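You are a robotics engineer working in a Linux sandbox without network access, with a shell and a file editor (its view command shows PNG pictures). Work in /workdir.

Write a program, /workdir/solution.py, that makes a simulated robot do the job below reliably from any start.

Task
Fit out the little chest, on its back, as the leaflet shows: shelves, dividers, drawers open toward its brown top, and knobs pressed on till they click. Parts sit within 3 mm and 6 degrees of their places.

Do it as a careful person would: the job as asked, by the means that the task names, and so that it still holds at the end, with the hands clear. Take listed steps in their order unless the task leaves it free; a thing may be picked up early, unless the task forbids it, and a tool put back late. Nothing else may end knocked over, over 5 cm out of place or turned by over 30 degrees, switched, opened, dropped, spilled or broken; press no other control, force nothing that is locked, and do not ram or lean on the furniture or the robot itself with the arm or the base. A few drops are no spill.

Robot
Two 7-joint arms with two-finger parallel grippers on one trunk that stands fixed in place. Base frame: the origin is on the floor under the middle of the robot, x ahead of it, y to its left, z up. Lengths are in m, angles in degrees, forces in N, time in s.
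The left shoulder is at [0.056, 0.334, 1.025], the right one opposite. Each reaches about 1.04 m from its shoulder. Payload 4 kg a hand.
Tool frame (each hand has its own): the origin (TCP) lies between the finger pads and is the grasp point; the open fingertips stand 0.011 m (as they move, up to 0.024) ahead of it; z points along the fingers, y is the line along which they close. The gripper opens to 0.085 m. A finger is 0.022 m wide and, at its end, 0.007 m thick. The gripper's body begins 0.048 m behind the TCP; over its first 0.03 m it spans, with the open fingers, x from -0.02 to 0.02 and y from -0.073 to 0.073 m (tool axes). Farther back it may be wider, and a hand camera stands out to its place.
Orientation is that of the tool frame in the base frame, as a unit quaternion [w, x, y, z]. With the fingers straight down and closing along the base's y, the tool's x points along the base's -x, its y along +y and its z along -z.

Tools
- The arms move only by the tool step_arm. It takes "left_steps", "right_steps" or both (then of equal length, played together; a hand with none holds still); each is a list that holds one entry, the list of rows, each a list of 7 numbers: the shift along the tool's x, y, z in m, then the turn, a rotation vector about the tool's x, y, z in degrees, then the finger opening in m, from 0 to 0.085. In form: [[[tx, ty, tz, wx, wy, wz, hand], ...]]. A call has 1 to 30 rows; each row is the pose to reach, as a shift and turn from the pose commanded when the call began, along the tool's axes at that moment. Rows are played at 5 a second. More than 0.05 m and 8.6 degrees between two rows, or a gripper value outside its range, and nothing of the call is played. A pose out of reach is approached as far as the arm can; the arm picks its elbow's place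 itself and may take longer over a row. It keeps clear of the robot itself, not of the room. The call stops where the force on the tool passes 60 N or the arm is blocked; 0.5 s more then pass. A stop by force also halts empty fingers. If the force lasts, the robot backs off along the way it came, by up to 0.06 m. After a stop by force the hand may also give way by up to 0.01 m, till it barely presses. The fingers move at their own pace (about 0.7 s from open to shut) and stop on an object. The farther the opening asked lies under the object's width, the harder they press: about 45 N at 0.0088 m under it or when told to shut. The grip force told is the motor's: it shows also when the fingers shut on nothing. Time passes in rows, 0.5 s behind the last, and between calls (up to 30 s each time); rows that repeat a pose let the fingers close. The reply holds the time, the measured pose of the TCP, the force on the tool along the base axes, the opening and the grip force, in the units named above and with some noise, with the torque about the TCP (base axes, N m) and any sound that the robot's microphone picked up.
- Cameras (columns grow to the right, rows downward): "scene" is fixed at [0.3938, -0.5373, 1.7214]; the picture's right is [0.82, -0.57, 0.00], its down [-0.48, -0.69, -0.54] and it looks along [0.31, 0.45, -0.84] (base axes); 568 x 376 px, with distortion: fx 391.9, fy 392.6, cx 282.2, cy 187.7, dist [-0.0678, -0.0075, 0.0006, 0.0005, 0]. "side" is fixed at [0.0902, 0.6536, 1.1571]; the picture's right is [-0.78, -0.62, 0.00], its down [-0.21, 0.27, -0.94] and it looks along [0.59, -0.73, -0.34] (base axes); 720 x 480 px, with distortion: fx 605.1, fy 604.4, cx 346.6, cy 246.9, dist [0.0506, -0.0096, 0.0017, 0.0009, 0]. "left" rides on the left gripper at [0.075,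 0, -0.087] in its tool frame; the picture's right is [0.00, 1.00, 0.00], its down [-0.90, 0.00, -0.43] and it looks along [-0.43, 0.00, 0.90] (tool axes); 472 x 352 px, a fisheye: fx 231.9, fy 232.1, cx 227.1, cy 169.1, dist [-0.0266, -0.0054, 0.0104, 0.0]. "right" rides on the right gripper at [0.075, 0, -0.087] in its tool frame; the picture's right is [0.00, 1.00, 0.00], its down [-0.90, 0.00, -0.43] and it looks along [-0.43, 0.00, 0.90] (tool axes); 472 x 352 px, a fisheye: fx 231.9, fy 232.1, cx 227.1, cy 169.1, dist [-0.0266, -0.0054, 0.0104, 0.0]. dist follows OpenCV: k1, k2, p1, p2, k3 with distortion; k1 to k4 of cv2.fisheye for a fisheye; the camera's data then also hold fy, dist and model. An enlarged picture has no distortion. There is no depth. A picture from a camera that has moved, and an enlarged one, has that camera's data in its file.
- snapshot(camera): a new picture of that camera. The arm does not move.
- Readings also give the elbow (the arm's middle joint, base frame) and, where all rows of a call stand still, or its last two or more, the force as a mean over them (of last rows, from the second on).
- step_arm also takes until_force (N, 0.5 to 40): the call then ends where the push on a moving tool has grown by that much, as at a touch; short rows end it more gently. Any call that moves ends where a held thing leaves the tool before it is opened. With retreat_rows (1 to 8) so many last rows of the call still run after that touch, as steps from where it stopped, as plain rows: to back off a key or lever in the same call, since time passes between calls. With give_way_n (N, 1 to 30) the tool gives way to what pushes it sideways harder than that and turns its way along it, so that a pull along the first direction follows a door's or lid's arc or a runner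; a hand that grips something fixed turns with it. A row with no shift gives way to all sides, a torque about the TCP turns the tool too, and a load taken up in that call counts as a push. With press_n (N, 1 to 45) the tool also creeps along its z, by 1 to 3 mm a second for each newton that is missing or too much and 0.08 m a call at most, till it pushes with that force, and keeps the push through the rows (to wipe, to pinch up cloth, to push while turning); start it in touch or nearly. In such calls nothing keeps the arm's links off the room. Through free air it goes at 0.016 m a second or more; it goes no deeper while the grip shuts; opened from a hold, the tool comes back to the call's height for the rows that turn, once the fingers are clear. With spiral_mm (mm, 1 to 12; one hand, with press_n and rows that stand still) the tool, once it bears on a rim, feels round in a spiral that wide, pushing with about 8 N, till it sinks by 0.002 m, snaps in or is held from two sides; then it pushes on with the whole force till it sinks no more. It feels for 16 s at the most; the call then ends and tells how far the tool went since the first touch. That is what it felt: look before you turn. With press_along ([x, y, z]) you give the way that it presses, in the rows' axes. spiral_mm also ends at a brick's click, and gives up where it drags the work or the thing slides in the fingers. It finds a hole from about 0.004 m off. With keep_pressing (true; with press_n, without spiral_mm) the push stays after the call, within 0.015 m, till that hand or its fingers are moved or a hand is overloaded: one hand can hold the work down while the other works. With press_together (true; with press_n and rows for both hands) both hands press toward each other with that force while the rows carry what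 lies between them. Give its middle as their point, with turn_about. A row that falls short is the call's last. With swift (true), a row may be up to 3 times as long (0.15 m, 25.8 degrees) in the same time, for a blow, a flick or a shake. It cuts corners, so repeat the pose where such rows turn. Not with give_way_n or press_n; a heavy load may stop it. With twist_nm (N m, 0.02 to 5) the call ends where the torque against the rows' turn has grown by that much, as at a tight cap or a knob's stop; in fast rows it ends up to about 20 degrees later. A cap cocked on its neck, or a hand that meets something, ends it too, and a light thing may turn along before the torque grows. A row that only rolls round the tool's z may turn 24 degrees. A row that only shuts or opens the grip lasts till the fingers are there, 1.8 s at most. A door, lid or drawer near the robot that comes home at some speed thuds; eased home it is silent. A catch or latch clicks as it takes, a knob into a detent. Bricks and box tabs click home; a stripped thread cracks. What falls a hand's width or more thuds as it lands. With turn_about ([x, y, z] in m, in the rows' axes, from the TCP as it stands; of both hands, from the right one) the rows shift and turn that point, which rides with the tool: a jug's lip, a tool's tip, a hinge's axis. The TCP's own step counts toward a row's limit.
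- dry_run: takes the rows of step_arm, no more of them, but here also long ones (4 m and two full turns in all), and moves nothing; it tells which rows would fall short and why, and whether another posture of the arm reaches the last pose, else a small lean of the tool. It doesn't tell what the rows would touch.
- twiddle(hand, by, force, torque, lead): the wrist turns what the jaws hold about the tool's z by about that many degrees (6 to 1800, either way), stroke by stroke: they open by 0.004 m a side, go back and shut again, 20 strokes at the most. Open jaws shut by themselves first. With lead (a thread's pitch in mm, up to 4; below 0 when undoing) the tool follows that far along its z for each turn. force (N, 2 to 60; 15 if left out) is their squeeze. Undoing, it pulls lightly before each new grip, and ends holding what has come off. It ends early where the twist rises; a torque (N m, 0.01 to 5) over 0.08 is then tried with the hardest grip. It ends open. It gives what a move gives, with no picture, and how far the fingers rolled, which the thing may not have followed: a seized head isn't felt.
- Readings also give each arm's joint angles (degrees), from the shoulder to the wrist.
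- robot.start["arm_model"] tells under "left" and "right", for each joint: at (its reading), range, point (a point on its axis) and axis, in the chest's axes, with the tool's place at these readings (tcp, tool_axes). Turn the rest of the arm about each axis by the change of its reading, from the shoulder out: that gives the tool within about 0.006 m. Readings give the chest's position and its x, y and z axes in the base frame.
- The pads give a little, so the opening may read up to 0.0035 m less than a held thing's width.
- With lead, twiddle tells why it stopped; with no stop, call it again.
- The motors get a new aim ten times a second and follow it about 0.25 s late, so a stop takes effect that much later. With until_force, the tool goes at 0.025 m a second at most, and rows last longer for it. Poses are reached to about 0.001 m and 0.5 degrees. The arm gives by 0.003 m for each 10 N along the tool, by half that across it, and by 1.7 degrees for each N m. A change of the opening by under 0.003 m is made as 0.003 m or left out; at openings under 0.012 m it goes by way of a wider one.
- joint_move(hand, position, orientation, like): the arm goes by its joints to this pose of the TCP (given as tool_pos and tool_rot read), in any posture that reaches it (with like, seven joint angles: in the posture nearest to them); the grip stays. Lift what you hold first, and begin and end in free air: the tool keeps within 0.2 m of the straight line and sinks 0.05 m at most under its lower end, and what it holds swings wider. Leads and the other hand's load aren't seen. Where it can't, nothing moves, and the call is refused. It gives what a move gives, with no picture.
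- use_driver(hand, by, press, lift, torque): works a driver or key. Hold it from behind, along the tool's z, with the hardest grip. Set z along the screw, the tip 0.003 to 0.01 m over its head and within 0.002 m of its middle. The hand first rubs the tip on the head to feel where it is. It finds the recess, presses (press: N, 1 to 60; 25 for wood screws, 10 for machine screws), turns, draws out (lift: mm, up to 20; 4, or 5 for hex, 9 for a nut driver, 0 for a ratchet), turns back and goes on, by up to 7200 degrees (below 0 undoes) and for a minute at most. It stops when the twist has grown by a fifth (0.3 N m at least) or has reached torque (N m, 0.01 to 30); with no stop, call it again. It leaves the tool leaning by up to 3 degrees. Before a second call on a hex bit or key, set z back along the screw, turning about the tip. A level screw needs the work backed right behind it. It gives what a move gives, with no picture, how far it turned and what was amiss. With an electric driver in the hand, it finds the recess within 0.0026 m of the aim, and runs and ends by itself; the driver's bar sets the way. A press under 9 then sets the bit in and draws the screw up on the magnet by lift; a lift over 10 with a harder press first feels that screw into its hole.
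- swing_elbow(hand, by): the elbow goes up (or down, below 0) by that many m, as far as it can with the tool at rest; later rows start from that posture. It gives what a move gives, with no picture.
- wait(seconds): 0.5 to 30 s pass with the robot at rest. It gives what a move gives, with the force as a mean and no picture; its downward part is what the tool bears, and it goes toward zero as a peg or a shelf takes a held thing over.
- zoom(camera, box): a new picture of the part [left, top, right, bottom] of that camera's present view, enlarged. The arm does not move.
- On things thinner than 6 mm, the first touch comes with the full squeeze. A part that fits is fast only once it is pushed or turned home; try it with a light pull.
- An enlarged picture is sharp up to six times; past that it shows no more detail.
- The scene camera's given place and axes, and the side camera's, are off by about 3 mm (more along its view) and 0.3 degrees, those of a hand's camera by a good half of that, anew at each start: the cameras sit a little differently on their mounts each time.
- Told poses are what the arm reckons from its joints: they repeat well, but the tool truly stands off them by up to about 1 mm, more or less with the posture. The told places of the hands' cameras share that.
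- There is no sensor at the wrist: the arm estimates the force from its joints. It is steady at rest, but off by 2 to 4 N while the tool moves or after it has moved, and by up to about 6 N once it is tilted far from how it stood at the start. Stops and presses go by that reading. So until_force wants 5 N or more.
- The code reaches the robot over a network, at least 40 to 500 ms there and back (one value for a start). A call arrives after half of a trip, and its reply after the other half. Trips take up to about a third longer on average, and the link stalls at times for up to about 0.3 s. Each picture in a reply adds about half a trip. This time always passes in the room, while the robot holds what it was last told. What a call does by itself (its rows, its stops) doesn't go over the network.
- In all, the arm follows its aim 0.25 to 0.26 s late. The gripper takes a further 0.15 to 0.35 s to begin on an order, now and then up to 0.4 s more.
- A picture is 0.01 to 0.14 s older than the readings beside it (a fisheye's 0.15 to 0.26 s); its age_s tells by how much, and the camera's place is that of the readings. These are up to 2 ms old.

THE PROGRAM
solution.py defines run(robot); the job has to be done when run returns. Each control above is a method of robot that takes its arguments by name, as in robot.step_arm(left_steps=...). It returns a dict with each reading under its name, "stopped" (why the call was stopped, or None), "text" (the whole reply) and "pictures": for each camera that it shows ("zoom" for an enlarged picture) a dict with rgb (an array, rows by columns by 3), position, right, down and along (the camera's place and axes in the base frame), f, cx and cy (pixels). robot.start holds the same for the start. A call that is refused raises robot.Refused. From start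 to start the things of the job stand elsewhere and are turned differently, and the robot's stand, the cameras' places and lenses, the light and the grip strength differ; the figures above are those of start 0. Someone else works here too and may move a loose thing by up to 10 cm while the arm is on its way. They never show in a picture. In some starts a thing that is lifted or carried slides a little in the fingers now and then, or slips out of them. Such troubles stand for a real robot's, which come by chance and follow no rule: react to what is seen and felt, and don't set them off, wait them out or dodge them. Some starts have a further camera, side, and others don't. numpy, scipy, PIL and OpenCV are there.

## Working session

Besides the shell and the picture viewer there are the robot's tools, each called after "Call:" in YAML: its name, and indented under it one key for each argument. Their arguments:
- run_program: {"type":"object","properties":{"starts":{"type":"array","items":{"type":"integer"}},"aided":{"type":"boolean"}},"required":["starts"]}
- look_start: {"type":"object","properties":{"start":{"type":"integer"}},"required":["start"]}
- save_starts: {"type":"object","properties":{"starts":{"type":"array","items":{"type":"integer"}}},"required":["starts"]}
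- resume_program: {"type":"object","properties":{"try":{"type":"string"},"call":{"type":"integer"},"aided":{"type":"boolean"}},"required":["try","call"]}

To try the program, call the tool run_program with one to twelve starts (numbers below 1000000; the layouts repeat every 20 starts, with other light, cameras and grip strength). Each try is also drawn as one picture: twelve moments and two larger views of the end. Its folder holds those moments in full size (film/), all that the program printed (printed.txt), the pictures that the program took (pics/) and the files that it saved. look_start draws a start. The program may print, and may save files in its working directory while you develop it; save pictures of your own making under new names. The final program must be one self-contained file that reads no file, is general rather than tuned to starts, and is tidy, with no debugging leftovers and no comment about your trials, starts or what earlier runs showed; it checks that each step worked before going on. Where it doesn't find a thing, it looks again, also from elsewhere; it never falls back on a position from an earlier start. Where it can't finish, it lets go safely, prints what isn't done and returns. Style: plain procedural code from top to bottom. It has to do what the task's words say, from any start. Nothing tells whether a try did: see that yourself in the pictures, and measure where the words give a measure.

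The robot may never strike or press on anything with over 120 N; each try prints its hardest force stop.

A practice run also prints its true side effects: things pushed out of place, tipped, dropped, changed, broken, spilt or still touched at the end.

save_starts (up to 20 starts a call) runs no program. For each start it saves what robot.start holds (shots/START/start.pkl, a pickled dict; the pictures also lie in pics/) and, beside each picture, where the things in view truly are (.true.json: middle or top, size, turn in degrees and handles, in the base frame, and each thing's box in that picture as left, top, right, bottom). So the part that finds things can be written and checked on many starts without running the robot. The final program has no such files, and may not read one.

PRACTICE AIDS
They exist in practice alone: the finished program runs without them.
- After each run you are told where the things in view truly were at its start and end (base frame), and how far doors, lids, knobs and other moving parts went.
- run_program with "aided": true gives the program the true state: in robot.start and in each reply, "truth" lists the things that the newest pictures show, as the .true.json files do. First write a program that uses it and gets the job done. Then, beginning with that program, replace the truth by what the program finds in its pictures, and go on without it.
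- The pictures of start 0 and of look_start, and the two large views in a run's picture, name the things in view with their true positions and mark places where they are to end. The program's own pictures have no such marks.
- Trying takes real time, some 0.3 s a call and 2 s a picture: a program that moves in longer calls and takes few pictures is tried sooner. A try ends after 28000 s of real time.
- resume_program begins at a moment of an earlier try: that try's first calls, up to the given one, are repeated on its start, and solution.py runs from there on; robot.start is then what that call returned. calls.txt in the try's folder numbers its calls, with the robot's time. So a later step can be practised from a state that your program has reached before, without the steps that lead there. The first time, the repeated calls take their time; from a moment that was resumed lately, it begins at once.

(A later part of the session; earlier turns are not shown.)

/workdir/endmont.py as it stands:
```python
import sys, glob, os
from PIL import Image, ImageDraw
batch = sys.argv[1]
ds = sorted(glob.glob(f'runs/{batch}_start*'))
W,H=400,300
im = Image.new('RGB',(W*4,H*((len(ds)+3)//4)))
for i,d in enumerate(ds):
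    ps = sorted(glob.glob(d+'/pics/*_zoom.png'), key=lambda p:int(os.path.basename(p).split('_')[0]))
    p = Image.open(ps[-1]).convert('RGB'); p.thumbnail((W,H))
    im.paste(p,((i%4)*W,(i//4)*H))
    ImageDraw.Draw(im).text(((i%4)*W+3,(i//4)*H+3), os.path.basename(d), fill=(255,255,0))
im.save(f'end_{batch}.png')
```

```bash
cd /workdir && cat src/c_find.py; cat src/z_resume.py; cat nook1.py; cat dev.py
```

```text
# ---------------------------------------------------------------- finding the chest and the parts

# The ways in which parts may rest.
STANCES = {"drawer": [np.eye(3), about(X, 90), about(X, -90), about(Y, 90), about(Y, -90)],
           "knob": [np.eye(3), about(Y, 90), about(Y, 180)],
           "board": [np.eye(3), about(X, 90), about(Y, 90)]}
IN_RACK = [np.eye(3), about(X, 4.5), about(X, -4.5)]

# The middles of the patches that cover the bench, from the chest.
PATCHES = [(0, 0)] + [(x, y) for y in (0.18, -0.2, 0.37, -0.42) for x in (-0.07, 0.13)] + [(0.26, -0.25), (0.13, 0)]


def spot_chest(view):
    """The chest's pose in a picture, or None."""
    balance(view)
    points = grid(np.arange(0.35, 0.95, 0.006), np.arange(-0.5, 0.5, 0.006), [NOMINAL_RIM])
    pattern = grid((-0.045, 0, 0.045), (-0.045, 0, 0.045), [0])
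    points = points[sum(coloured(points + shift, [view], "white") for shift in pattern) > 5]
    poses = frame(points[:, None], about(Z, np.arange(0, 360, 5))).reshape(-1, 4, 4)
    best, spread = (2.2, None), (0.005, 0.005, 0.005, 0.3, 0.3, 2.5)
    for pose in sift(S.chest_looks, poses, [view], 0.004, None, 5, 0.008):
        pose, backing = fit(S.chest_looks, home_in(S.chest_looks, pose, [view], spread), [view], spread)
        merit = backing + likeness(S.chest_looks, pose[None], [view], 0.001)[0]
        if backing > 0.45 and merit > best[0]:
            best = merit, pose
    return best[1]


def calibrate(views):
    """Fit the chest, how the cameras sit on their mounts and how the arms differ, to pictures of the chest."""
    sightings = []
    for view in views:
        balance(view)
        spread = (0.003, 0.003, 0.003, 0.4, 0.4, 0.5)
        pose, backing = fit(S.chest_looks, home_in(S.chest_looks, S.chest, [view], spread), [view], spread)
        if backing > 0.45:
            sightings.append((view, inverse(camera(view)) @ pose))
    if len(sightings) < len(views):
        return False

    def unpack(steps):
        mounts, arms = nudge(steps[6:18].reshape(2, 6)), (steps[18:], -steps[18:])
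        return S.chest @ nudge(steps[:6]), dict(zip(HANDS, mounts)), dict(zip(HANDS, arms))

    def misfit(steps):
        chest, mounts, arms = unpack(steps)
        seen = [difference(chest, shifted(view.told, arms[view.hand]) @ mounts[view.hand] @ pose) for view, pose in sightings]
        return np.r_[np.ravel(np.divide(seen, [0.0003] * 3 + [0.1] * 3)), difference(level(chest), chest) / 0.03,
                     steps[6:18] / np.tile([0.0015, 0.0015, 0.003] + [0.2] * 3, 2), steps[18:] / 0.0006]

    S.chest, S.mount_error, S.arm_error = unpack(least_squares(misfit, np.zeros(21), x_scale="jac").x)
    S.bench = frame(S.chest[:3, 3], about(Z, 90 * np.round(np.degrees(np.arctan2(S.chest[1, 0], S.chest[0, 0])) / 90)))
    return True


def aligned(view, blockers):
    """The picture, with its camera's place corrected by the chest's edges."""
    spread = (0.001, 0.001, 0.0007, 0.05, 0.05, 0.15)
    chest, backing = fit(S.chest_looks, S.chest, [view], spread, blockers, reaches=(0.0025, 0.0015, 0.001, 0.0006))
    log("   chest", view.hand, "backing %.2f" % backing, dstr(S.chest, chest))  #DBG
    if backing > 0.35:
        view.fix = S.chest @ inverse(chest)
    return view


def new_part(name):
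    drawers = {colour: (width, DRAWER_DEPTH, DRAWER_HEIGHT) for colour, width, _ in DRAWERS}
    half = np.array(dict(drawers, shelf=SHELF, divider=DIVIDER, knob=KNOB)[name]) / 2
    kind = "drawer" if name in drawers else "knob" if name == "knob" else "board"
    looks = drawer_shape(half, name) if kind == "drawer" else knob_shape() if kind == "knob" else board_shape(half, True)
    colour = {"board": "wood", "knob": "white"}.get(kind, name)
    return SimpleNamespace(name=name, kind=kind, half=half, looks=looks, colour=colour, pose=None, spot=None, slot=None,
                           racked=kind == "board", adrift=False, placed=False, tries=0, misses=0)


def set_racked(part, racked):
    if part.kind == "board":
        part.racked, part.looks = racked, board_shape(part.half, racked)


def ground(points):
    """The height of the mat or the table under the points."""
    local = carry(inverse(S.bench), points)[..., :2]
    return S.bench[2, 3] + np.where(((local > MAT[0]) & (local < MAT[1])).all(-1), MAT_Z, TABLE_Z)


def rested(part, pose):
    """The pose laid flat on the ground if it nearly is so, else None."""
    axis = np.abs(pose[2, :3]).argmax()
    flat = turned(pose, np.degrees(np.cross(pose[:3, axis] * np.sign(pose[2, axis]), Z)), pose[:3, 3])
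    flat[2, 3] = ground(pose[None, :3, 3])[0] + part.half[axis]
    distance, angle = apart(pose, flat)
    return flat if distance < (0.006 if part.racked else 0.003) and angle < 3 else None


def around(part):
    """The things that may hide a part or lie under it."""
    return chest_boxes(S.chest) + loose_boxes(part) + ([] if part.racked else rack_boxes())


def vacant(part, poses):
    """Whether the part could lie at the poses without reaching into other things or into the ground."""
    length = 0.5 if part.kind == "knob" else 0.8
    core = grid(np.linspace(-length, length, 9), (-0.5, 0.5), (-0.5, 0.6)) * part.half
    ends = corners(part, poses, -0.003)
    clear = gap(carry(poses, core), around(part) + room_boxes(), 0.002) > 0.0005
    return clear & (ends[..., 2].min(-1) > ground(ends).min(-1) - 0.003)


def guesses(part, views, R, near=None):
    """Poses at which the part could rest on the bench, turned by R and any yaw, as far as its colour tells."""
    spacing = 0.004 if part.kind == "drawer" else 0.003
    spots = carry(S.bench, grid(*[np.arange(a, b, spacing) for a, b in zip(*BENCH)], [0]))
    if near:
        spots = spots[np.linalg.norm(spots[:, :2] - near[0][:2], axis=1) < near[1]]
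    height = np.abs(R[2]) @ part.half
    spots[:, 2] = ground(spots) + 2 * height
    colour = "lit" if part.racked else part.colour
    least = 0.3 if near and part.kind == "drawer" else 0.5
    spots = spots[coloured(spots, views, colour, least) >= (1 if part.kind == "drawer" else min(2, len(views)))]
    spots = spots[gap(spots[:, None] - np.outer((1, 1.7), height * Z), around(part) + room_boxes(), 0.002) > 0]
    if part.kind == "knob":
        turns = about(Z, np.arange(0, 360, 30 if abs(R[2, 2]) < 0.5 else 360)) @ R
        return frame(spots[:, None] - height * Z, turns).reshape(-1, 4, 4)
    step = np.degrees(0.004 / np.linalg.norm(part.half[:2]))
    turns = about(Z, np.arange(0, 360 if part.kind == "drawer" else 180, step)) @ R
    ends = [spots[:, None] + turns @ X * (1, 1, 0) * share * part.half[0] for share in (-0.7, -0.35, 0.35, 0.7)]
    likely = sum(coloured(end, views, colour, least) > 0 for end in ends) >= 3
    mark = (part.half[2] - PLATE / 2 if part.kind == "drawer" else part.half[2] * R[2, 2]) * Z
    return frame(spots[:, None] - height * Z - turns @ mark * (1, 1, 0), turns)[likely]


def leeway(part, pose, flat):
    """How far a part may differ from a guess, along its own axes; less so for one that lies flat on the ground."""
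    turning = np.degrees(0.003 / np.linalg.norm(part.half[:2]))
    leaning = {"drawer": (7, 7, 7), "knob": (4, 4, 4), "board": (2, 1, 1)}[part.kind]
    up = np.abs(pose[2, :3])
    spread = np.r_[np.full(3, 0.003 if part.kind == "drawer" else 0.002), up * turning + (1 - up) * leaning]
    return np.where(np.r_[up > 0.9, up < 0.9] & flat, np.repeat((0.0004, 0.1), 3), spread)


def settle(part, guess, views, flat, refine=fit):
    """Improve a guess at a part's pose, and tell its edges' support, its likeness and its merit."""
    pose, backing = refine(part.looks, guess, views, 1.5 * leeway(part, guess, flat), around(part))
    alike = likeness(part.looks, pose[None], views, 0.001)[0]
    log_candidate(part, pose, backing, alike)  #DBG
    borne = gap(carry(pose, skin([(np.eye(4), part.half)], 0.006)), around(part) + ground_boxes()) < 0.006
    merit = (backing + 0.4 * alike + 0.03 * flat) * vacant(part, pose) * borne
    return SimpleNamespace(pose=pose, backing=backing, alike=alike, flat=flat, merit=merit)


def likeliest(part, found, views):
    """The pose that the pictures bear out best, after polishing the few best; None if they bear out none."""
    found = sorted(found, key=lambda f: -f.merit)[:3]
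    found += [settle(part, f.pose, views, f.flat and part.kind == "knob", polish) for f in found if found[0].backing < 0.8]
    found = [f for f in found if f.backing > 0.5 and f.backing + f.alike > 0.85 and f.merit > 0]
    return max(found, key=lambda f: f.merit).pose if found else None


def search(part, views, near=None):
    """Fits of a part where it seems to rest on the bench."""
    small, blur, poses = part.kind == "knob", 0.003 if part.kind == "drawer" else 0.002, []
    for R in IN_RACK if part.racked else STANCES[part.kind]:
        count, distance = (20 if abs(R[2, 2]) < 0.5 else 6, 0.002) if small else (4, 0.008)
        poses += sift(part.looks, guesses(part, views, R, near), views, blur, lambda T: vacant(part, T), count, distance)
    if small or not poses:
        return [settle(part, pose, views, True) for pose in poses]
    poses = np.array(poses)[np.argsort(-likeness(part.looks, np.array(poses), views, blur))[:7]]
    return [settle(part, home_in(part.looks, pose, views, leeway(part, pose, flat)), views, flat)
            for pose in poses for flat in (True, False)]


def rummage(part, views, spot, reach):
    """Fits of a part however it lies, from guesses that lay one of its edges along one that the pictures show."""
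    random, size, count = np.random.default_rng(S.rounds), np.linalg.norm(part.half), 150000
    spacing = 0.001 + reach / 200
    steps = np.arange(-reach, reach, spacing)
    points = grid(spot[0] + steps, spot[1] + steps, S.bench[2, 3] + np.arange(TABLE_Z, 0.03 + min(size, 0.05), spacing))
    points, directions = triangulate(points[np.linalg.norm(points[:, :2] - spot[:2], axis=1) < reach], views)
    nearby = points[:, None] + 0.003 * np.r_[np.eye(3), -np.eye(3)]
    tinted = sum(coloured(nearby, views, colour, 0.2) for colour in part.looks.names).max(1, initial=0) >= 3
    log("   edge points", len(points), tinted.sum())  #DBG
    if not tinted.any():
        return []

    def rolled(x):
        y = unit(np.cross(x, random.normal(size=x.shape)))
        return np.stack([x, y, np.cross(x, y)], -1)

    seen, own = (random.choice(np.flatnonzero(among), count) for among in (tinted, part.looks.crease))
    directions = directions[seen] * random.choice((-1, 1), (count, 1))
    poses = frame(points[seen], rolled(directions)) @ inverse(frame(part.looks.edge[own], rolled(part.looks.along[own])))
    spread = np.repeat((min(0.003, size / 10), np.degrees(0.004 / max(size, 0.03))), 3)
    for scale in (1, 0.7, 0.45):
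        kept = sift(part.looks, poses, views, scale * spread[0], lambda T: vacant(part, T), int(40 * scale), 0.005)
        if not kept:
            return []
        steps = np.r_[np.zeros((1, 6)), scale * spread * random.normal(size=(150, 6))]
        poses = (np.array(kept)[:, None] @ nudge(steps)).reshape(-1, 4, 4)
    return [settle(part, pose, views, False) for pose in kept]


def hollowness(part, view):
    """Above 0 where a picture shows the drawer open toward its +y, below 0 for its -y, 0 where it doesn't tell."""
    w, d, h = part.half
    eye = camera(view)[:3, 3]
    facing = dot(unit(eye - part.pose[:3, 3]), part.pose[:3, 1])
    side = np.sign(facing)
    face, heights, widths = [side * d], np.linspace(0.012 - h, h - PLATE - 0.006, 12), np.linspace(0.012 - w, w - 0.012, 16)
    rim, inside = (carry(part.pose, np.r_[grid((inset - w, w - inset), face, heights), grid(widths, face, [inset - h])])
                   for inset in (WALL / 2, WALL + 0.003))
    seen = ~hidden(eye, rim, hand_boxes(view) + obstacles(part), 0.001)
    light = []
    for points in (rim, inside):
        row, column, within = pixel_index(view, carry(inverse(camera(view)), points))
        light.append(np.log(shades(view)[row, column].mean(1) + 10))
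        seen &= within
    if abs(facing) < 0.3 or seen.sum() < 20:
        return 0.0
    return side * (np.abs(light[0] - light[1])[seen].mean() - 0.19)


def squared(part, pose):
    """Of the poses in which a part looks the same, one with a board's z upward or a knob's y level."""
    if part.kind != "knob":
        return pose @ frame(R=about(X, 180)) if part.kind == "board" and pose[2, 2] < 0 else pose
    z = pose[:3, 2]
    y = unit(np.cross(Z, z) if abs(z[2]) < 0.9 else np.cross(z, X))
    return frame(pose[:3, 3], np.c_[np.cross(y, z), y, z])


def corners(part, pose, margin=0.0):
    return carry(pose, grid(*[(-1, 1)] * 3) * (part.half + margin))


def side_hands(point):
    return HANDS if point[1] > S.bench[1, 3] else HANDS[::-1]


def find_chest():
    """Find the chest, calibrate both hands' cameras on it, and return the pictures taken on the way."""
    for hand, spot in (("left", (0.63, 0.0)), ("right", (0.63, -0.1)), ("left", (0.7, 0.2)), ("right", (0.7, -0.3))):
        first = look([hand], np.r_[spot, NOMINAL_RIM - 0.03], 0.24, 0.4, Z - 0.3 * X)
        S.chest = first and spot_chest(first)
        if S.chest is not None:
            break
    else:
        return None
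    S.bench = frame(S.chest[:3, 3])
    for slant in (0.0, 0.25):
        close, wide = [], [first]
        for hand, side in (("left", 1), ("right", -1)):
            for turn_, roll in enumerate((130, -20)):
                close.append(look([hand], S.chest[:3, 3] - 0.01 * Z, 0.13, 0.27, Z - slant * X, side * roll))
                wide.append(look_over(hand, turn_))
            stand_by(hand, watch_pose(hand))
            close.append(picture(hand, ball(S.chest[:3, 3], 0.13)))
        if all(close) and calibrate(close):
            S.aim = {hand: tool(hand) for hand in HANDS}
            return [view for view in wide if view]
    return None


def look_over(hand, round_):
    """A picture of one side of the bench, from another direction in each round."""
    spot, radius, distance = ((0.02, 0.27), 0.21, 0.34) if hand == "left" else ((0.05, -0.33), 0.26, 0.39)
    slant = [(-0.1, -0.35), (-0.25, 0.3), (0.15, 0.0), (-0.4, -0.1), (0.1, 0.35)][round_ % 5]
    return look([hand], carry(S.bench, np.array([(*spot, -0.05)]))[0], radius, distance,
                (slant[0], slant[1] * (1 if hand == "left" else -1), 1))


def new_rack(boards):
    """The rack that the boards were seen in."""
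    half, middle = np.array(RACKS[boards[0].name]) / 2, np.mean([board.slot[:3, 3] for board in boards], 0)
    pose = frame((*middle[:2], ground(middle[None])[0] + RACK / 2), boards[0].slot[:3, :3])
    size = np.r_[boards[0].half[:2] + (0.0013, 0.0008), RACK / 2]
    rows = np.linspace(0.015 - half[1], half[1] - 0.015, len(boards))
    slots = [(frame(y * Y), size) for y in rows]
    bars = [box((-half[0], start, -half[2]), (half[0], end, half[2]))
            for start, end in zip(np.r_[-half[1], rows + size[1]], np.r_[rows - size[1], half[1]])]
    return SimpleNamespace(pose=pose, slots=slots, bars=bars, looks=rack_shape(half, slots))


def refit(rack, views):
    """Correct a rack's pose by the pictures."""
    spread, blockers = (0.003, 0.003, 0.0003, 0.05, 0.05, 1.5), chest_boxes(S.chest) + loose_boxes()
    pose, backing = fit(rack.looks, rack.pose, views, spread, blockers, reaches=(0.004, 0.002, 0.001, 0.0006))
    log("   rack", "backing %.2f" % backing, dstr(rack.pose, pose))  #DBG
    if backing > 0.45:
        rack.pose = pose


def take_stock(views, names):
    """Search the pictures for the parts with these names whose places aren't known."""
    for name in names:
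        for part in S.parts:
            if part.name == name and part.pose is None:
                pose = likeliest(part, search(part, views), views)
                if pose is None:
                    break
                part.pose, part.spot, part.adrift = squared(part, pose), pose[:3, 3], False
                if part.racked:
                    part.slot = level(pose)
        boards = [part for part in S.parts if part.name == name]
        if name not in S.racks and all(board.slot is not None for board in boards):
            S.racks[name] = new_rack(boards)
            refit(S.racks[name], views)


def inspect(part):
    """Take close looks at a part on the bench, to know its pose well and a drawer's open side; False if it isn't there."""
    size, views = np.linalg.norm(part.half), []
    for sides in ((1, -1), (1,), (-1,)):
        if part.kind != "knob" and abs(part.pose[2, 1]) < 0.7:
            across, along = part.pose[:3, 1], part.pose[:3, 0] * (0.3 if part.kind == "board" else 0)
            toward = [Z + 0.7 * s * across + t * along for s in sides for t in (-1, 1)]
        else:
            toward = about(Z, np.arange(0, 360, 30)) @ (Z + 0.65 * X)
        view = (look(side_hands(part.spot)[:1], part.spot, size + 0.025, 0.185 + size, toward)
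                or look(HANDS, part.spot, size + 0.025, 0.2 + size, toward))
        views += [view] if view else []
        flat = rested(part, part.pose)
        found = views and search(part, views, (part.spot, 0.035 + part.half[2])) + [
            settle(part, part.pose if flat is None else flat, views, flat is not None)]
        pose = likeliest(part, found, views)
        part.pose = None if pose is None else squared(part, pose)
        log_part("inspect", part)  #DBG
        if pose is None:
            return False
        part.spot = pose[:3, 3]
        hollow = sum(hollowness(part, view) for view in views) if part.kind == "drawer" else 1
        if hollow < 0:
            part.pose = part.pose @ frame(R=about(Z, 180))
        if abs(hollow) > 0.08:
            return True
    part.adrift = True
    return True


def leanings(pose):
    """The poses that a divider can take in its shallow slot."""
    return turned(pose, np.multiply.outer(np.arange(-10, 11, 2), pose[:3, 0]), pose[:3, 3] - (DIVIDER[2] - SLOT) / 2 * Z)


def lodged(part, views, spot, reach):
    """Poses that a part may have if it has dropped into a free seat or into a slot of its rack, within that reach of a spot."""
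    seats = [seat.pose for seat in S.seats if seat.name == part.name and seat.part is None]
    seats = [seat for seat in seats if np.linalg.norm(seat[:2, 3] - spot[:2]) < reach]
    poses = [raised(seat, height) for seat in seats for height in np.arange(0, entry_height(part), 0.005)]
    poses += [pose for seat in seats if part.name == "divider" for pose in leanings(seat)[::2]]
    mouths = [(raised(seat, S.chest[2, 3] - seat[2, 3]), 0.025) for seat in seats if part.kind == "board"]
    if part.name in S.racks:
        rack = S.racks[part.name]
        mouths += [(raised(rack.pose @ slot, RACK / 2), RACK) for slot, _ in rack.slots]
    for mouth, depth in mouths:
        if np.linalg.norm(mouth[:2, 3] - spot[:2]) < reach:
            poses += sift(part.looks, cocked_poses(part, mouth, depth), views, 0.002, lambda T: vacant(part, T), 2, 0.005)
    return poses


def cocked_poses(part, mouth, depth):
    """Poses in which a board could stick in the mouth of a slot, down to that depth, turned in its own plane."""
    size = np.linalg.norm(part.half)
    angles = np.arange(0, 180, np.degrees(0.003 / size))
    shift, sunk, angle = grid(np.arange(-0.03, 0.031, 0.003), np.arange(0.001, depth, 0.004), angles).T
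    R = about(Y, angle)
    poses = frame(np.c_[shift, 0 * shift, np.abs(R[:, 2]) @ part.half - sunk], R)
    return np.concatenate([mouth @ frame(R=lean) @ poses for lean in IN_RACK])


def tumbled(part, pose, views):
    """The likeliest poses of a knob near a given one, with its axis pointing any way."""
    angles = grid(np.arange(0, 360, 30), np.arange(15, 180, 25))
    starts = frame(pose[:3, 3], about(Z, angles[:, 0]) @ about(Y, angles[:, 1]))
    fits = [fit(part.looks, start, views, (0.003,) * 3 + (15,) * 3, around(part), reaches=(0.003, 0.0015, 0.0008)) for start in starts]
    poses, backings = map(np.array, zip(*fits))
    return distinct(poses, backings, 4, 0.002, 180)


def pick_out(part, views, spot, radius):
    """A part's pose in three pictures of a spot's surroundings, however it lies, or None."""
    for rack in S.racks.values():
        refit(rack, views)
    slots = [(rack.pose @ T, size) for rack in S.racks.values() for T, size in rack.slots]
    hints = []
    if part.kind == "board":
        set_racked(part, True)
        upright = likeliest(part, search(part, views, (spot, radius)), views)
        if upright is not None and any(np.linalg.norm(upright[:2, 3] - slot[:2, 3]) < 0.004 for slot, _ in slots):
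            return upright
        set_racked(part, False)
        hints += [] if upright is None else [upright]
    lines = np.concatenate([skin(around(part), 0.0015, 2)] + [skin([slot], 0.0015) for slot in slots])
    for view in views:
        discount(view, around(part), lines, np.linalg.norm(spot - camera(view)[:3, 3]))
    hints += lodged(part, views, spot, radius)
    found = search(part, views, (spot, radius)) + rummage(part, views, spot, radius)
    if part.kind == "knob" and found:
        hints += tumbled(part, max(found, key=lambda f: f.backing + f.alike).pose, views)
    return likeliest(part, found + [settle(part, pose, views, False) for pose in hints], views)


def hunt(part, spot, reach):
    """Look from three sides for a part within that reach of a spot; False if it doesn't show."""
    S.rounds += 1
    part.pose, radius = None, reach + np.linalg.norm(part.half)
    ways = about(Z, np.array([-80, 0, 80]) + 25 * (S.rounds % 3 - 1)) @ (Z - 0.45 * X)
    views = [aligned(view, loose_boxes()) for way in ways if (view := look(side_hands(spot), spot, radius, 0.18 + radius, way))]
    pose = pick_out(part, views, spot, radius) if len(views) == 3 else None
    if pose is not None:
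        part.pose, part.spot, part.adrift = squared(part, pose), pose[:3, 3], not part.racked and rested(part, pose) is None
    log_part("hunt %.3f %s %s v%d" % (reach, np.round(spot, 4).tolist(), part.adrift, views[0].n), part)  #DBG
    return pose is not None


def locate(part):
    """Make sure of a loose part's pose, and look round for it if it has fallen or been moved; False if it doesn't show."""
    spot = part.spot
    for reach in (0, 0.1, 0.2, 0.1):
        if reach:
            hunt(part, spot, reach)
        if part.pose is not None and (hunt(part, part.spot, 0.015) if part.adrift else inspect(part)):
            return True
    part.spot = None
    return False


def first_located(parts):
    """The first of the parts whose pose can be made sure of, a fallen one before the others; None if there is none."""
    known = [part for part in parts if part.spot is not None]
    known.sort(key=lambda part: part.tries + part.spot[0] + part.spot[1] - 3 * (part.pose is None or part.adrift))
    return next(filter(locate, known), None)


def next_part(name):
    """A loose part of that name; if none is known, one found in wide looks or patch by patch. None if none shows."""
    loose, views = [part for part in S.parts if part.name == name and not part.placed], []
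    part = first_located(loose)
    for patch in carry(S.bench, np.c_[PATCHES, np.full(len(PATCHES), -0.035)]):
        if part is None and len(views) < 10:
            S.rounds += 2
            views += [view for hand in HANDS for k in (0, 1) if (view := look_over(hand, S.rounds + k))]
            take_stock(views, [name])
            part = first_located(loose)
        if part is None and hunt(loose[0], patch, 0.13):
            part = first_located(loose)
    return part


def fit_out():
    views = find_chest()
    S.seats = leaflet()
    S.parts = [new_part(seat.name) for seat in S.seats]
    for name, c, yaw in (("shelf", (.110, .245, 0), 90), ("divider", (.010, .19, 0), 0)):
        B = [p for p in S.parts if p.name == name]
        for b in B:
            b.slot = frame(S.chest[:3, 3] + c, about(Z, yaw)); set_racked(b, False)
        S.racks[name] = new_rack(B); refit(S.racks[name], views)
    for k in (0, 1, 3, 4):
        S.seats[k].part = S.parts[k]; S.parts[k].placed = True; S.parts[k].pose = S.seats[k].pose
    take_stock(views, [c for c, _, _ in DRAWERS] + ["knob"])
    S.parts[2].spot = S.chest[:3, 3] + (0.04, 0.12, -0.03)
    print("divider", fill_one("divider"))


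_wake = wake
def wake(robot):
    robot.start.setdefault("arm_model", {h: dict(point=p) for h, p in {'left': [[0.06, 0.33, -0.1284], [0.0562, 0.3338, 0.0], [0.1302, 0.4184, 0.1779], [0.2056, 0.4943, 0.3592], [0.3688, 0.3647, 0.3654], [0.4534, 0.3009, 0.3668], [0.4533, 0.3002, 0.1994]], 'right': [[0.06, -0.33, -0.1284], [0.0598, -0.3354, 0.0], [0.1272, -0.3448, 0.1991], [0.1914, -0.3427, 0.3996], [0.3517, -0.2127, 0.3699], [0.4349, -0.149, 0.3542], [0.4349, -0.1488, 0.1868]]}.items()})
    robot.start["pictures"] = {h: robot.snapshot(camera=h)["pictures"][h] for h in HANDS}
    _wake(robot)
from nooktest import *
m=lib(); S=m.S; part=scene(m,'022_start4238','divider',2)
seats=[s for s in S.seats if s.name=='divider' and s.part is None]
for dx,dy,yaw in ((0,0,176),(.001,0,176),(0,-.001,175),(-.001,.001,177),(-.0015,0,176)):
    part.pose=m.frame((0.748+dx+S.chest[0,3]-.68,0.124+dy+S.chest[1,3],S.chest[2,3]+m.MAT_Z+.003),m.about(m.Z,yaw+90)@m.about(m.X,90))
    ways=m.grasps(part.name); src=m.alike_poses(part,part.pose)
    for s in (m.SLACK,m.TIGHT):
        c={h:m.taking_cost(h,part,src,ways.gripping,ways.width,s) for h in m.HANDS}
        t=time.process_time(); job=m.plan(part,seats,s)
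        print(dx,dy,s,{h:int(np.isfinite(c[h]).sum()) for h in c},job and (job.hand,job.width,m.pstr(job.source@job.gripping),job.seat is not None),'%.1f s'%(time.process_time()-t))
    t=time.process_time(); poses,shift=m.plan_shove(part)[:2]
    print('  shove',shift,None if poses is None else len(poses),'%.0f s'%(time.process_time()-t))
import sys, glob, pickle, json, time
import numpy as np, cv2
from types import SimpleNamespace
from truth import truth
from room import cen
from mont import mont
def lib(files=None):
    files=files or sorted(f for f in glob.glob('/workdir/src/[a-y]_*.py'))
    g={}
    import types
    m=types.ModuleType('sol')
    for f in files: exec(compile(open(f).read(),f,'exec'),m.__dict__)
    exec(compile(open('/workdir/src/z_debug.py').read(),'z_debug','exec'),m.__dict__)
    return m
def load_run(m,run):
    d=pickle.load(open(f'/workdir/runs/{run}/views.pkl','rb'))
    files=sorted(glob.glob(f'/workdir/runs/{run}/pics/*zoom.png'),key=lambda f:int(f.split('/')[-1].split('_')[0]))
    V=[]
    for v,f in zip(d['views'],files):
        v=SimpleNamespace(**v); v.rgb=cv2.imread(f)[:,:,::-1].copy(); v.maps={}; v.fix=np.eye(4); v.file=f; v.known_edges,v.known_faces=np.zeros((2,*v.rgb.shape[:2]),np.float32); V.append(v)
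    S=m.S; S.mount=d['mount']; S.shoulder=d['shoulder']
    S.mount_error={h:np.eye(4) for h in m.HANDS}; S.arm_error={h:np.zeros(3) for h in m.HANDS}
    S.gain={h:np.ones(3) for h in m.HANDS}
    S.load={h:None for h in m.HANDS}; S.parts=[]; S.racks={}; S.rounds=0; S.clicked=False; S.chest=S.bench=None
    return V,d
def draw(m,v,items,scale=2,blockers=[]):
    im=cv2.resize(v.rgb[:,:,::-1],None,fx=scale,fy=scale,interpolation=cv2.INTER_CUBIC)
    for looks,pose in items:
        f=m.edges_seen(looks,pose,v,0.0006,blockers)
        L=m.carry(m.inverse(m.camera(v)),f.points); pixels=L[:,:2]/L[:,2:]*v.f+v.centre
        for p,o,w,px in zip(pixels,f.offset,f.weight,f.pixel):
            good=w*np.exp(-(o/np.hypot(.0005,px))**2)>0.4
            c=((p+.5)*scale-.5)*16
            cv2.circle(im,(int(c[0]),int(c[1])),14,(255,255,0) if good else (0,0,255),-1,cv2.LINE_AA,4)
    return im
def calib(m,V,s,idx=(2,4,6,8)):
    S=m.S; S.chest_looks=m.chest_shape(); S.chest=m.frame(cen(s)+[0,0,.8305])
    sup=m.calibrate([V[i] for i in idx]); S.bench=m.level(S.chest); return sup
def restore(m,run):
    V,d=load_run(m,run); S=m.S
    S.mount_error,S.arm_error,S.chest,S.bench=d['mount_error'],d['arm_error'],d['chest'],d['bench']
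    S.chest_looks=m.chest_shape(); S.seats=m.leaflet(); S.parts=[m.new_part(x.name) for x in S.seats]
    m.LOG.append(sys.stdout)
    for i in (3,7): m.balance(V[i])
    return V
def at_view(m,v):
    S=m.S; S.racks={}
    for name,c,yaw in (('shelf',(.110,.245,0),90),('divider',(.010,.19,0),0)):
        B=[p for p in S.parts if p.name==name]
        for b in B: b.slot=v.racks[name] if isinstance(v.racks,dict) and name in v.racks else m.frame(S.chest[:3,3]+c,m.about(m.Z,yaw))
        S.racks[name]=m.new_rack(B)
    for p,(n,pose,placed,handled) in zip(S.parts,v.parts):
        p.pose,p.placed=pose,placed
        if p.kind=='board': p.racked=not handled; p.looks=m.board_shape(p.half,not handled)
    for s in S.seats:
        s.part=next((p for p in S.parts if p.placed and p.name==s.name and m.apart(p.pose,s.pose)[0]<.01),None)
    S.load={h:l and SimpleNamespace(part=S.parts[l[0]],hold=l[1],width=l[2]) for h,l in v.load.items()}
    S.reading={'time':0}
    for h in m.HANDS:
        q=m.Rotation.from_matrix(v.tools[h][:3,:3]).as_quat()
        S.reading.update({h+'_tool_pos':v.tools[h][:3,3]-S.arm_error[h],h+'_tool_rot':[q[3],*q[:3]],h+'_grip_width':v.widths[h]})
    S.aim={h:v.tools[h] for h in m.HANDS}
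def show(run,idx,cols=3,scale=1.3,out='v/a.png'):
    files=sorted(glob.glob(f'/workdir/runs/{run}/pics/*zoom.png'),key=lambda f:int(f.split('/')[-1].split('_')[0]))
    ims=[]
    for i in idx:
        im=cv2.resize(cv2.imread(files[i]),None,fx=scale,fy=scale,interpolation=cv2.INTER_CUBIC); cv2.putText(im,str(i),(5,20),0,.7,(0,0,255),2); ims.append(im)
    mont(ims,out,cols)
if __name__=='__main__':
    show(sys.argv[1],list(map(int,sys.argv[2:])))
```

```bash
cd /workdir && cat runs/025_start4244/log.txt | cut -c1-170 | tail -70; ls runs/025_start4244; cat nooktest.py; python3 endmont.py 023
```

```text
[ 48  419.8 c103.9]    . view 15 left f782
[ 48  419.8 c106.0] inspect divider [748.2 121.9 769.4] [-88.9  -0.4  88.5] [(0.32, 0.83), (0.51, 1.05), (0.71, 1.41), (0.77, 1.44), (0.77, 1.44), (0.77, 1.44)]
[ 48  419.8 c114.9] JOB divider None
[ 48  419.8 c119.6] SHOVE divider None
[ 49  436.6 c119.8]    . l n0 [0.726 0.152 0.897] err [-0.6  0.4  0.3] 0.1 F [0.6, 0.9, -0.6] M [-0.36, 0.18, -0.11] w85.3 q [-1, 48, -24, 72, -54] ey0.31  {'joint': 1} 
[ 50  437.6 c119.8]    . l n2 [0.726 0.152 0.897] err [-0.6  0.4  0.3] 0.1 F [0.9, 0.9, -0.5] M [-0.36, 0.22, -0.12] w85.3 q [-1, 48, -24, 72, -54] ey0.31   
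[ 51  437.6 c119.8]    . view 16 left f776
[ 51  437.6 c121.7] inspect divider [748.  122.  769.5] [-89.9  -0.3  89.3] [(0.31, 0.83), (0.43, 0.9), (0.71, 1.4), (0.79, 1.43), (0.79, 1.43), (0.79, 1.43)]
[ 51  437.6 c129.6] JOB divider None
[ 51  437.6 c134.2] SHOVE divider None
[ 52  453.0 c134.3]    . l n0 [0.726 0.152 0.897] err [-0.4  0.3  0.2] 0.1 F [0.7, 1.1, -0.7] M [-0.4, 0.19, -0.11] w85.3 q [-1, 48, -24, 72, -54] ey0.31  {'joint': 1} 
[ 53  454.0 c134.3]    . l n2 [0.726 0.152 0.897] err [-0.4  0.3  0.2] 0.1 F [0.6, 1.1, -0.8] M [-0.4, 0.18, -0.11] w85.3 q [-1, 48, -24, 72, -54] ey0.31   
[ 54  454.0 c134.3]    . view 17 left f782
[ 54  454.0 c136.0] inspect divider [748.1 122.  769.5] [-89.   -0.5  88.5] [(0.32, 0.83), (0.5, 1.04), (0.71, 1.4), (0.78, 1.44), (0.77, 1.44), (0.77, 1.44)]
[ 54  454.0 c143.6] JOB divider None
[ 54  454.0 c147.9] SHOVE divider None
[ 55  468.6 c148.1]    . l n0 [0.726 0.152 0.897] err [-0.5  0.3  0.2] 0.1 F [0.6, 1.3, -0.5] M [-0.39, 0.16, -0.1] w85.3 q [-1, 48, -24, 72, -54] ey0.31  {'joint': 1} 
[ 56  469.6 c148.1]    . l n2 [0.726 0.152 0.897] err [-0.5  0.3  0.2] 0.1 F [0.7, 1.2, -0.5] M [-0.38, 0.19, -0.11] w85.3 q [-1, 48, -24, 72, -54] ey0.31   
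[ 57  469.6 c148.1]    . view 18 left f777
[ 57  469.6 c149.7] inspect divider [748.2 121.9 769.4] [-88.9  -0.4  88.5] [(0.28, 0.68), (0.52, 0.83), (0.73, 1.41), (0.79, 1.43), (0.79, 1.44), (0.79, 1.43)]
[ 57  469.6 c156.8] JOB divider None
[ 57  469.6 c161.0] SHOVE divider None
[ 58  483.7 c161.2]    . l n0 [0.726 0.152 0.897] err [-0.5  0.4  0.4] 0.1 F [0.6, 1.2, -0.7] M [-0.39, 0.17, -0.1] w85.3 q [-1, 48, -24, 72, -54] ey0.31  {'joint': 1} 
[ 59  484.6 c161.2]    . l n2 [0.726 0.152 0.897] err [-0.5  0.5  0.4] 0.1 F [0.4, 1.2, -0.7] M [-0.39, 0.13, -0.08] w85.3 q [-1, 48, -24, 72, -54] ey0.31   
[ 60  484.6 c161.2]    . view 19 left f782
[ 60  484.6 c163.1] inspect divider [748.2 122.  769.4] [-88.9  -0.5  88.4] [(0.31, 0.82), (0.5, 1.04), (0.78, 1.43), (0.78, 1.43), (0.79, 1.43), (0.78, 1.43)]
[ 60  484.6 c171.7] JOB divider None
[ 60  484.6 c176.5] SHOVE divider None
[ 61  501.0 c176.6]    . l n0 [0.726 0.152 0.897] err [-0.5  0.4  0.3] 0.1 F [0.4, 1.3, -0.6] M [-0.39, 0.15, -0.1] w85.3 q [-1, 48, -24, 72, -54] ey0.31  {'joint': 1} 
[ 62  502.0 c176.6]    . l n2 [0.726 0.152 0.897] err [-0.5  0.4  0.3] 0.1 F [0.1, 1.4, -0.5] M [-0.41, 0.11, -0.08] w85.3 q [-1, 48, -24, 72, -54] ey0.31   
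[ 63  502.0 c176.6]    . view 20 left f782
[ 63  502.0 c178.6] inspect divider [748.2 122.  769.3] [-88.9  -0.3  88.5] [(0.31, 0.68), (0.53, 0.81), (0.72, 1.41), (0.78, 1.43), (0.78, 1.43), (0.78, 1.43)]
[ 63  502.0 c186.9] JOB divider None
[ 63  502.0 c191.5] SHOVE divider None
[ 64  517.9 c191.6]    . l n0 [0.726 0.152 0.897] err [-0.5  0.3  0.4] 0.1 F [0.3, 1.2, -0.8] M [-0.4, 0.12, -0.09] w85.3 q [-1, 48, -24, 72, -54] ey0.31  {'joint': 1} 
[ 65  518.9 c191.6]    . l n2 [0.726 0.152 0.897] err [-0.5  0.3  0.4] 0.1 F [0.4, 1.4, -0.9] M [-0.42, 0.14, -0.09] w85.3 q [-1, 48, -24, 72, -54] ey0.31   
[ 66  518.9 c191.6]    . view 21 left f777
[ 66  518.9 c193.4] inspect divider [748.1 122.  769.5] [-88.9  -0.4  88.5] [(0.28, 0.83), (0.49, 1.04), (0.79, 1.44), (0.79, 1.44), (0.79, 1.44), (0.79, 1.44)]
[ 66  518.9 c201.7] JOB divider None
[ 66  518.9 c206.5] SHOVE divider None
[ 67  534.8 c206.6]    . l n0 [0.726 0.152 0.897] err [-0.5  0.3  0.3] 0.1 F [0.5, 1.4, -0.6] M [-0.41, 0.15, -0.11] w85.3 q [-1, 48, -24, 72, -54] ey0.31  {'joint': 1} 
[ 68  535.8 c206.6]    . l n2 [0.726 0.152 0.897] err [-0.5  0.4  0.3] 0.1 F [0.4, 1.4, -0.9] M [-0.43, 0.13, -0.1] w85.3 q [-1, 48, -24, 72, -54] ey0.31   
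[ 69  535.8 c206.6]    . view 22 left f776
[ 69  535.8 c208.5] inspect divider [748.2 121.8 769.4] [-88.9  -0.3  88.5] [(0.31, 0.84), (0.51, 1.05), (0.71, 1.43), (0.78, 1.45), (0.78, 1.44), (0.78, 1.44)]
[ 69  535.8 c216.7] JOB divider None
[ 69  535.8 c221.4] SHOVE divider None
[ 70  551.6 c221.5]    . l n0 [0.726 0.152 0.897] err [-0.6  0.5  0.4] 0.1 F [0.5, 1.3, -0.7] M [-0.38, 0.16, -0.11] w85.3 q [-1, 48, -24, 72, -54] ey0.31  {'joint': 1} 
[ 71  552.6 c221.5]    . l n2 [0.726 0.152 0.897] err [-0.6  0.5  0.4] 0.1 F [0.3, 1.1, -0.6] M [-0.37, 0.14, -0.1] w85.3 q [-1, 48, -24, 72, -54] ey0.31   
[ 72  552.6 c221.5]    . view 23 left f776
[ 72  552.6 c223.4] inspect divider [748.  122.  769.5] [-89.8  -0.1  89.3] [(0.32, 0.68), (0.52, 0.8), (0.78, 1.44), (0.79, 1.43), (0.79, 1.43), (0.79, 1.43)]
[ 72  552.6 c231.7] JOB divider None
[ 72  552.6 c236.4] SHOVE divider None
[ 73  568.5 c236.5]    . l n0 [0.726 0.152 0.897] err [-0.4  0.3  0.2] 0.1 F [0.3, 1.5, -0.7] M [-0.41, 0.13, -0.1] w85.3 q [-1, 48, -24, 72, -54] ey0.31  {'joint': 1} 
[ 74  569.5 c236.5]    . l n2 [0.726 0.152 0.897] err [-0.4  0.3  0.2] 0.1 F [0.5, 1.3, -1.0] M [-0.41, 0.14, -0.1] w85.3 q [-1, 48, -24, 72, -54] ey0.31   
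[ 75  569.5 c236.6]    . view 24 left f782
[ 75  569.5 c238.4] inspect divider [748.  122.  769.4] [-89.6  -0.1  89.2] [(0.32, 0.83), (0.52, 1.04), (0.7, 1.4), (0.78, 1.43), (0.78, 1.43), (0.78, 1.43)]
[ 75  569.5 c246.8] JOB divider None
[ 75  569.5 c251.6] SHOVE divider None
[ 76  585.6 c251.7]    . l n0 [0.726 0.152 0.897] err [-0.4  0.4  0.4] 0.1 F [0.5, 1.3, -0.8] M [-0.39, 0.15, -0.11] w85.3 q [-1, 48, -24, 72, -54] ey0.31  {'joint': 1} 
[ 77  586.6 c251.7]    . l n2 [0.726 0.152 0.897] err [-0.4  0.3  0.4] 0.1 F [0.5, 1.3, -1.0] M [-0.4, 0.15, -0.1] w85.3 q [-1, 48, -24, 72, -54] ey0.31   
[ 78  586.6 c251.7]    . view 25 left f782
[ 78  586.6 c253.6] inspect divider [748.1 122.1 769.5] [-89.   -0.4  88.6] [(0.3, 0.83), (0.49, 1.03), (0.77, 1.43), (0.78, 1.43), (0.77, 1.42), (0.78, 1.43)]
[ 78  586.6 c262.2] JOB divider None
[ 78  586.6 c266.8] SHOVE divider None
[ 79  604.2 c266.9]    . l n5 [0.727 0.151 1.062] err [ 1.1 -0.1 -0.4] 0.3 F [0.7, 2.3, -1.1] M [-0.45, 0.02, -0.01] w85.3 q [-1, 24, -24, 95, -65] ey0.31   
[ 80  608.7 c266.9]    . l n0 [0.33  0.4   1.062] err [ 0.1  0.3 -0.2] 0.2 F [-0.9, 1.0, 1.0] M [-0.05, -0.12, 0.19] w85.3 q [3, 107, 0, 76, -105] ey0.33  {'joint': 1} 
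[ 81  609.9 c266.9]    . l n3 [0.33 0.4  0.97] err [ 0.1  0.1 -0. ] 0.2 F [-0.9, 0.6, 0.3] M [-0.01, -0.05, 0.09] w85.3 q [4, 120, 0, 58, -104] ey0.34   
[ 82  610.9 c266.9]    . r n2 [ 0.514 -0.308  1.075] err [-0.1 -0.2 -0.3] 0.2 F [0.0, 1.2, 0.7] M [-0.24, 0.02, -0.12] w85.3 q [1, 92, -28, 69, -94] ey-0.36   
[ 83  613.1 c266.9]    . r n0 [ 0.33  -0.4    1.075] err [ 0.1 -0.5  0.3] 0.3 F [1.2, 0.0, 0.3] M [0.21, 0.55, -0.11] w85.3 q [3, 104, 0, 79, -104] ey-0.33  {'joint': 1} 
[ 84  614.3 c266.9]    . r n3 [ 0.33 -0.4   0.97] err [ 0.1  0.  -0.1] 0.2 F [-0.2, -1.0, 1.1] M [0.16, -0.03, 0.07] w85.3 q [3, 120, 0, 58, -104] ey-0.34   
calls.txt
film
film.png
log.txt
pics
printed.txt
solution.py
views.pkl
from dev import *
import os
from multiprocessing import Pool
def scene(m,run,name,placed):
    S=m.S; V=restore(m,run); m.LOG[:]=[open(os.devnull,'w')]
    v=next(v for v in V if sum(p[2] for p in v.parts if p[0]==name)==placed and any(l and v.parts[l[0]][0]==name for l in v.load.values()))
    at_view(m,v); part=next(l.part for l in S.load.values() if l); S.load={h:None for h in m.HANDS}
    m.set_racked(part,False); part.adrift=False; part.misses=0
    return part
def free(m,part,T):
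    pts=m.carry(T,m.skin(m.part_boxes(part,np.eye(4)),0.003))
    return m.gap(pts,m.obstacles(part),0.002)>0.0002 and np.ptp(m.ground(pts))==0
def graspable(m,part):
    ways=m.grasps(part.name); src=m.alike_poses(part,part.pose)[::3 if part.kind=='knob' else 1]
    return any(np.isfinite(m.taking_cost(h,part,src,ways.gripping,ways.width,s)).any() for s in (m.SLACK,m.TIGHT) for h in m.HANDS)
def samples(m,part,n,seed,region):
    rnd=np.random.default_rng(seed); S=m.S; out=[]
    while len(out)<n:
        p=S.chest[:3,3]+(rnd.uniform(*region[0]),rnd.uniform(*region[1]),0)
        R=m.about(m.Z,rnd.uniform(0,360))@m.about(m.X,90)
        p[2]=m.ground(p[None])[0]+np.abs(R[2])@part.half+0.0003
        T=m.frame(p,R)
        if free(m,part,T): out.append(T)
    return out
def work(job):
    run,name,placed,n,region=job
    m=lib(); S=m.S; part=scene(m,run,name,placed); res=[]
    for T in samples(m,part,n,placed,region):
        part.pose=T; t=time.process_time(); steps=''
        for k in range(4):
            if graspable(m,part): steps+='G'; break
            poses,shift=m.plan_shove(part)[:2]
            if shift is None: steps+='X'; break
            steps+='s'; part.pose=m.shifted(part.pose,shift)
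        res.append((steps,np.round((T[:2,3]-S.chest[:2,3])*1000).astype(int).tolist(),time.process_time()-t))
    from collections import Counter
    return '%s %s %d: %s max cpu %.0f  stuck %s'%(run,name,placed,dict(Counter(r[0] for r in res)),max(r[2] for r in res),[r[1] for r in res if r[0][-1]!='G'])
if __name__=='__main__':
    near=((-0.10,0.17),(0.09,0.20))
    jobs=[('022_start4238','divider',2,60,near),('022_start4223','divider',0,60,near),('022_start4238','knob',2,40,((-0.12,0.14),(-0.13,0.3))),('022_start4223','shelf',0,25,((-0.15,0.17),(-0.2,0.35)))]
    with Pool(2) as p: print('\n'.join(p.map(work,jobs,1)))
```

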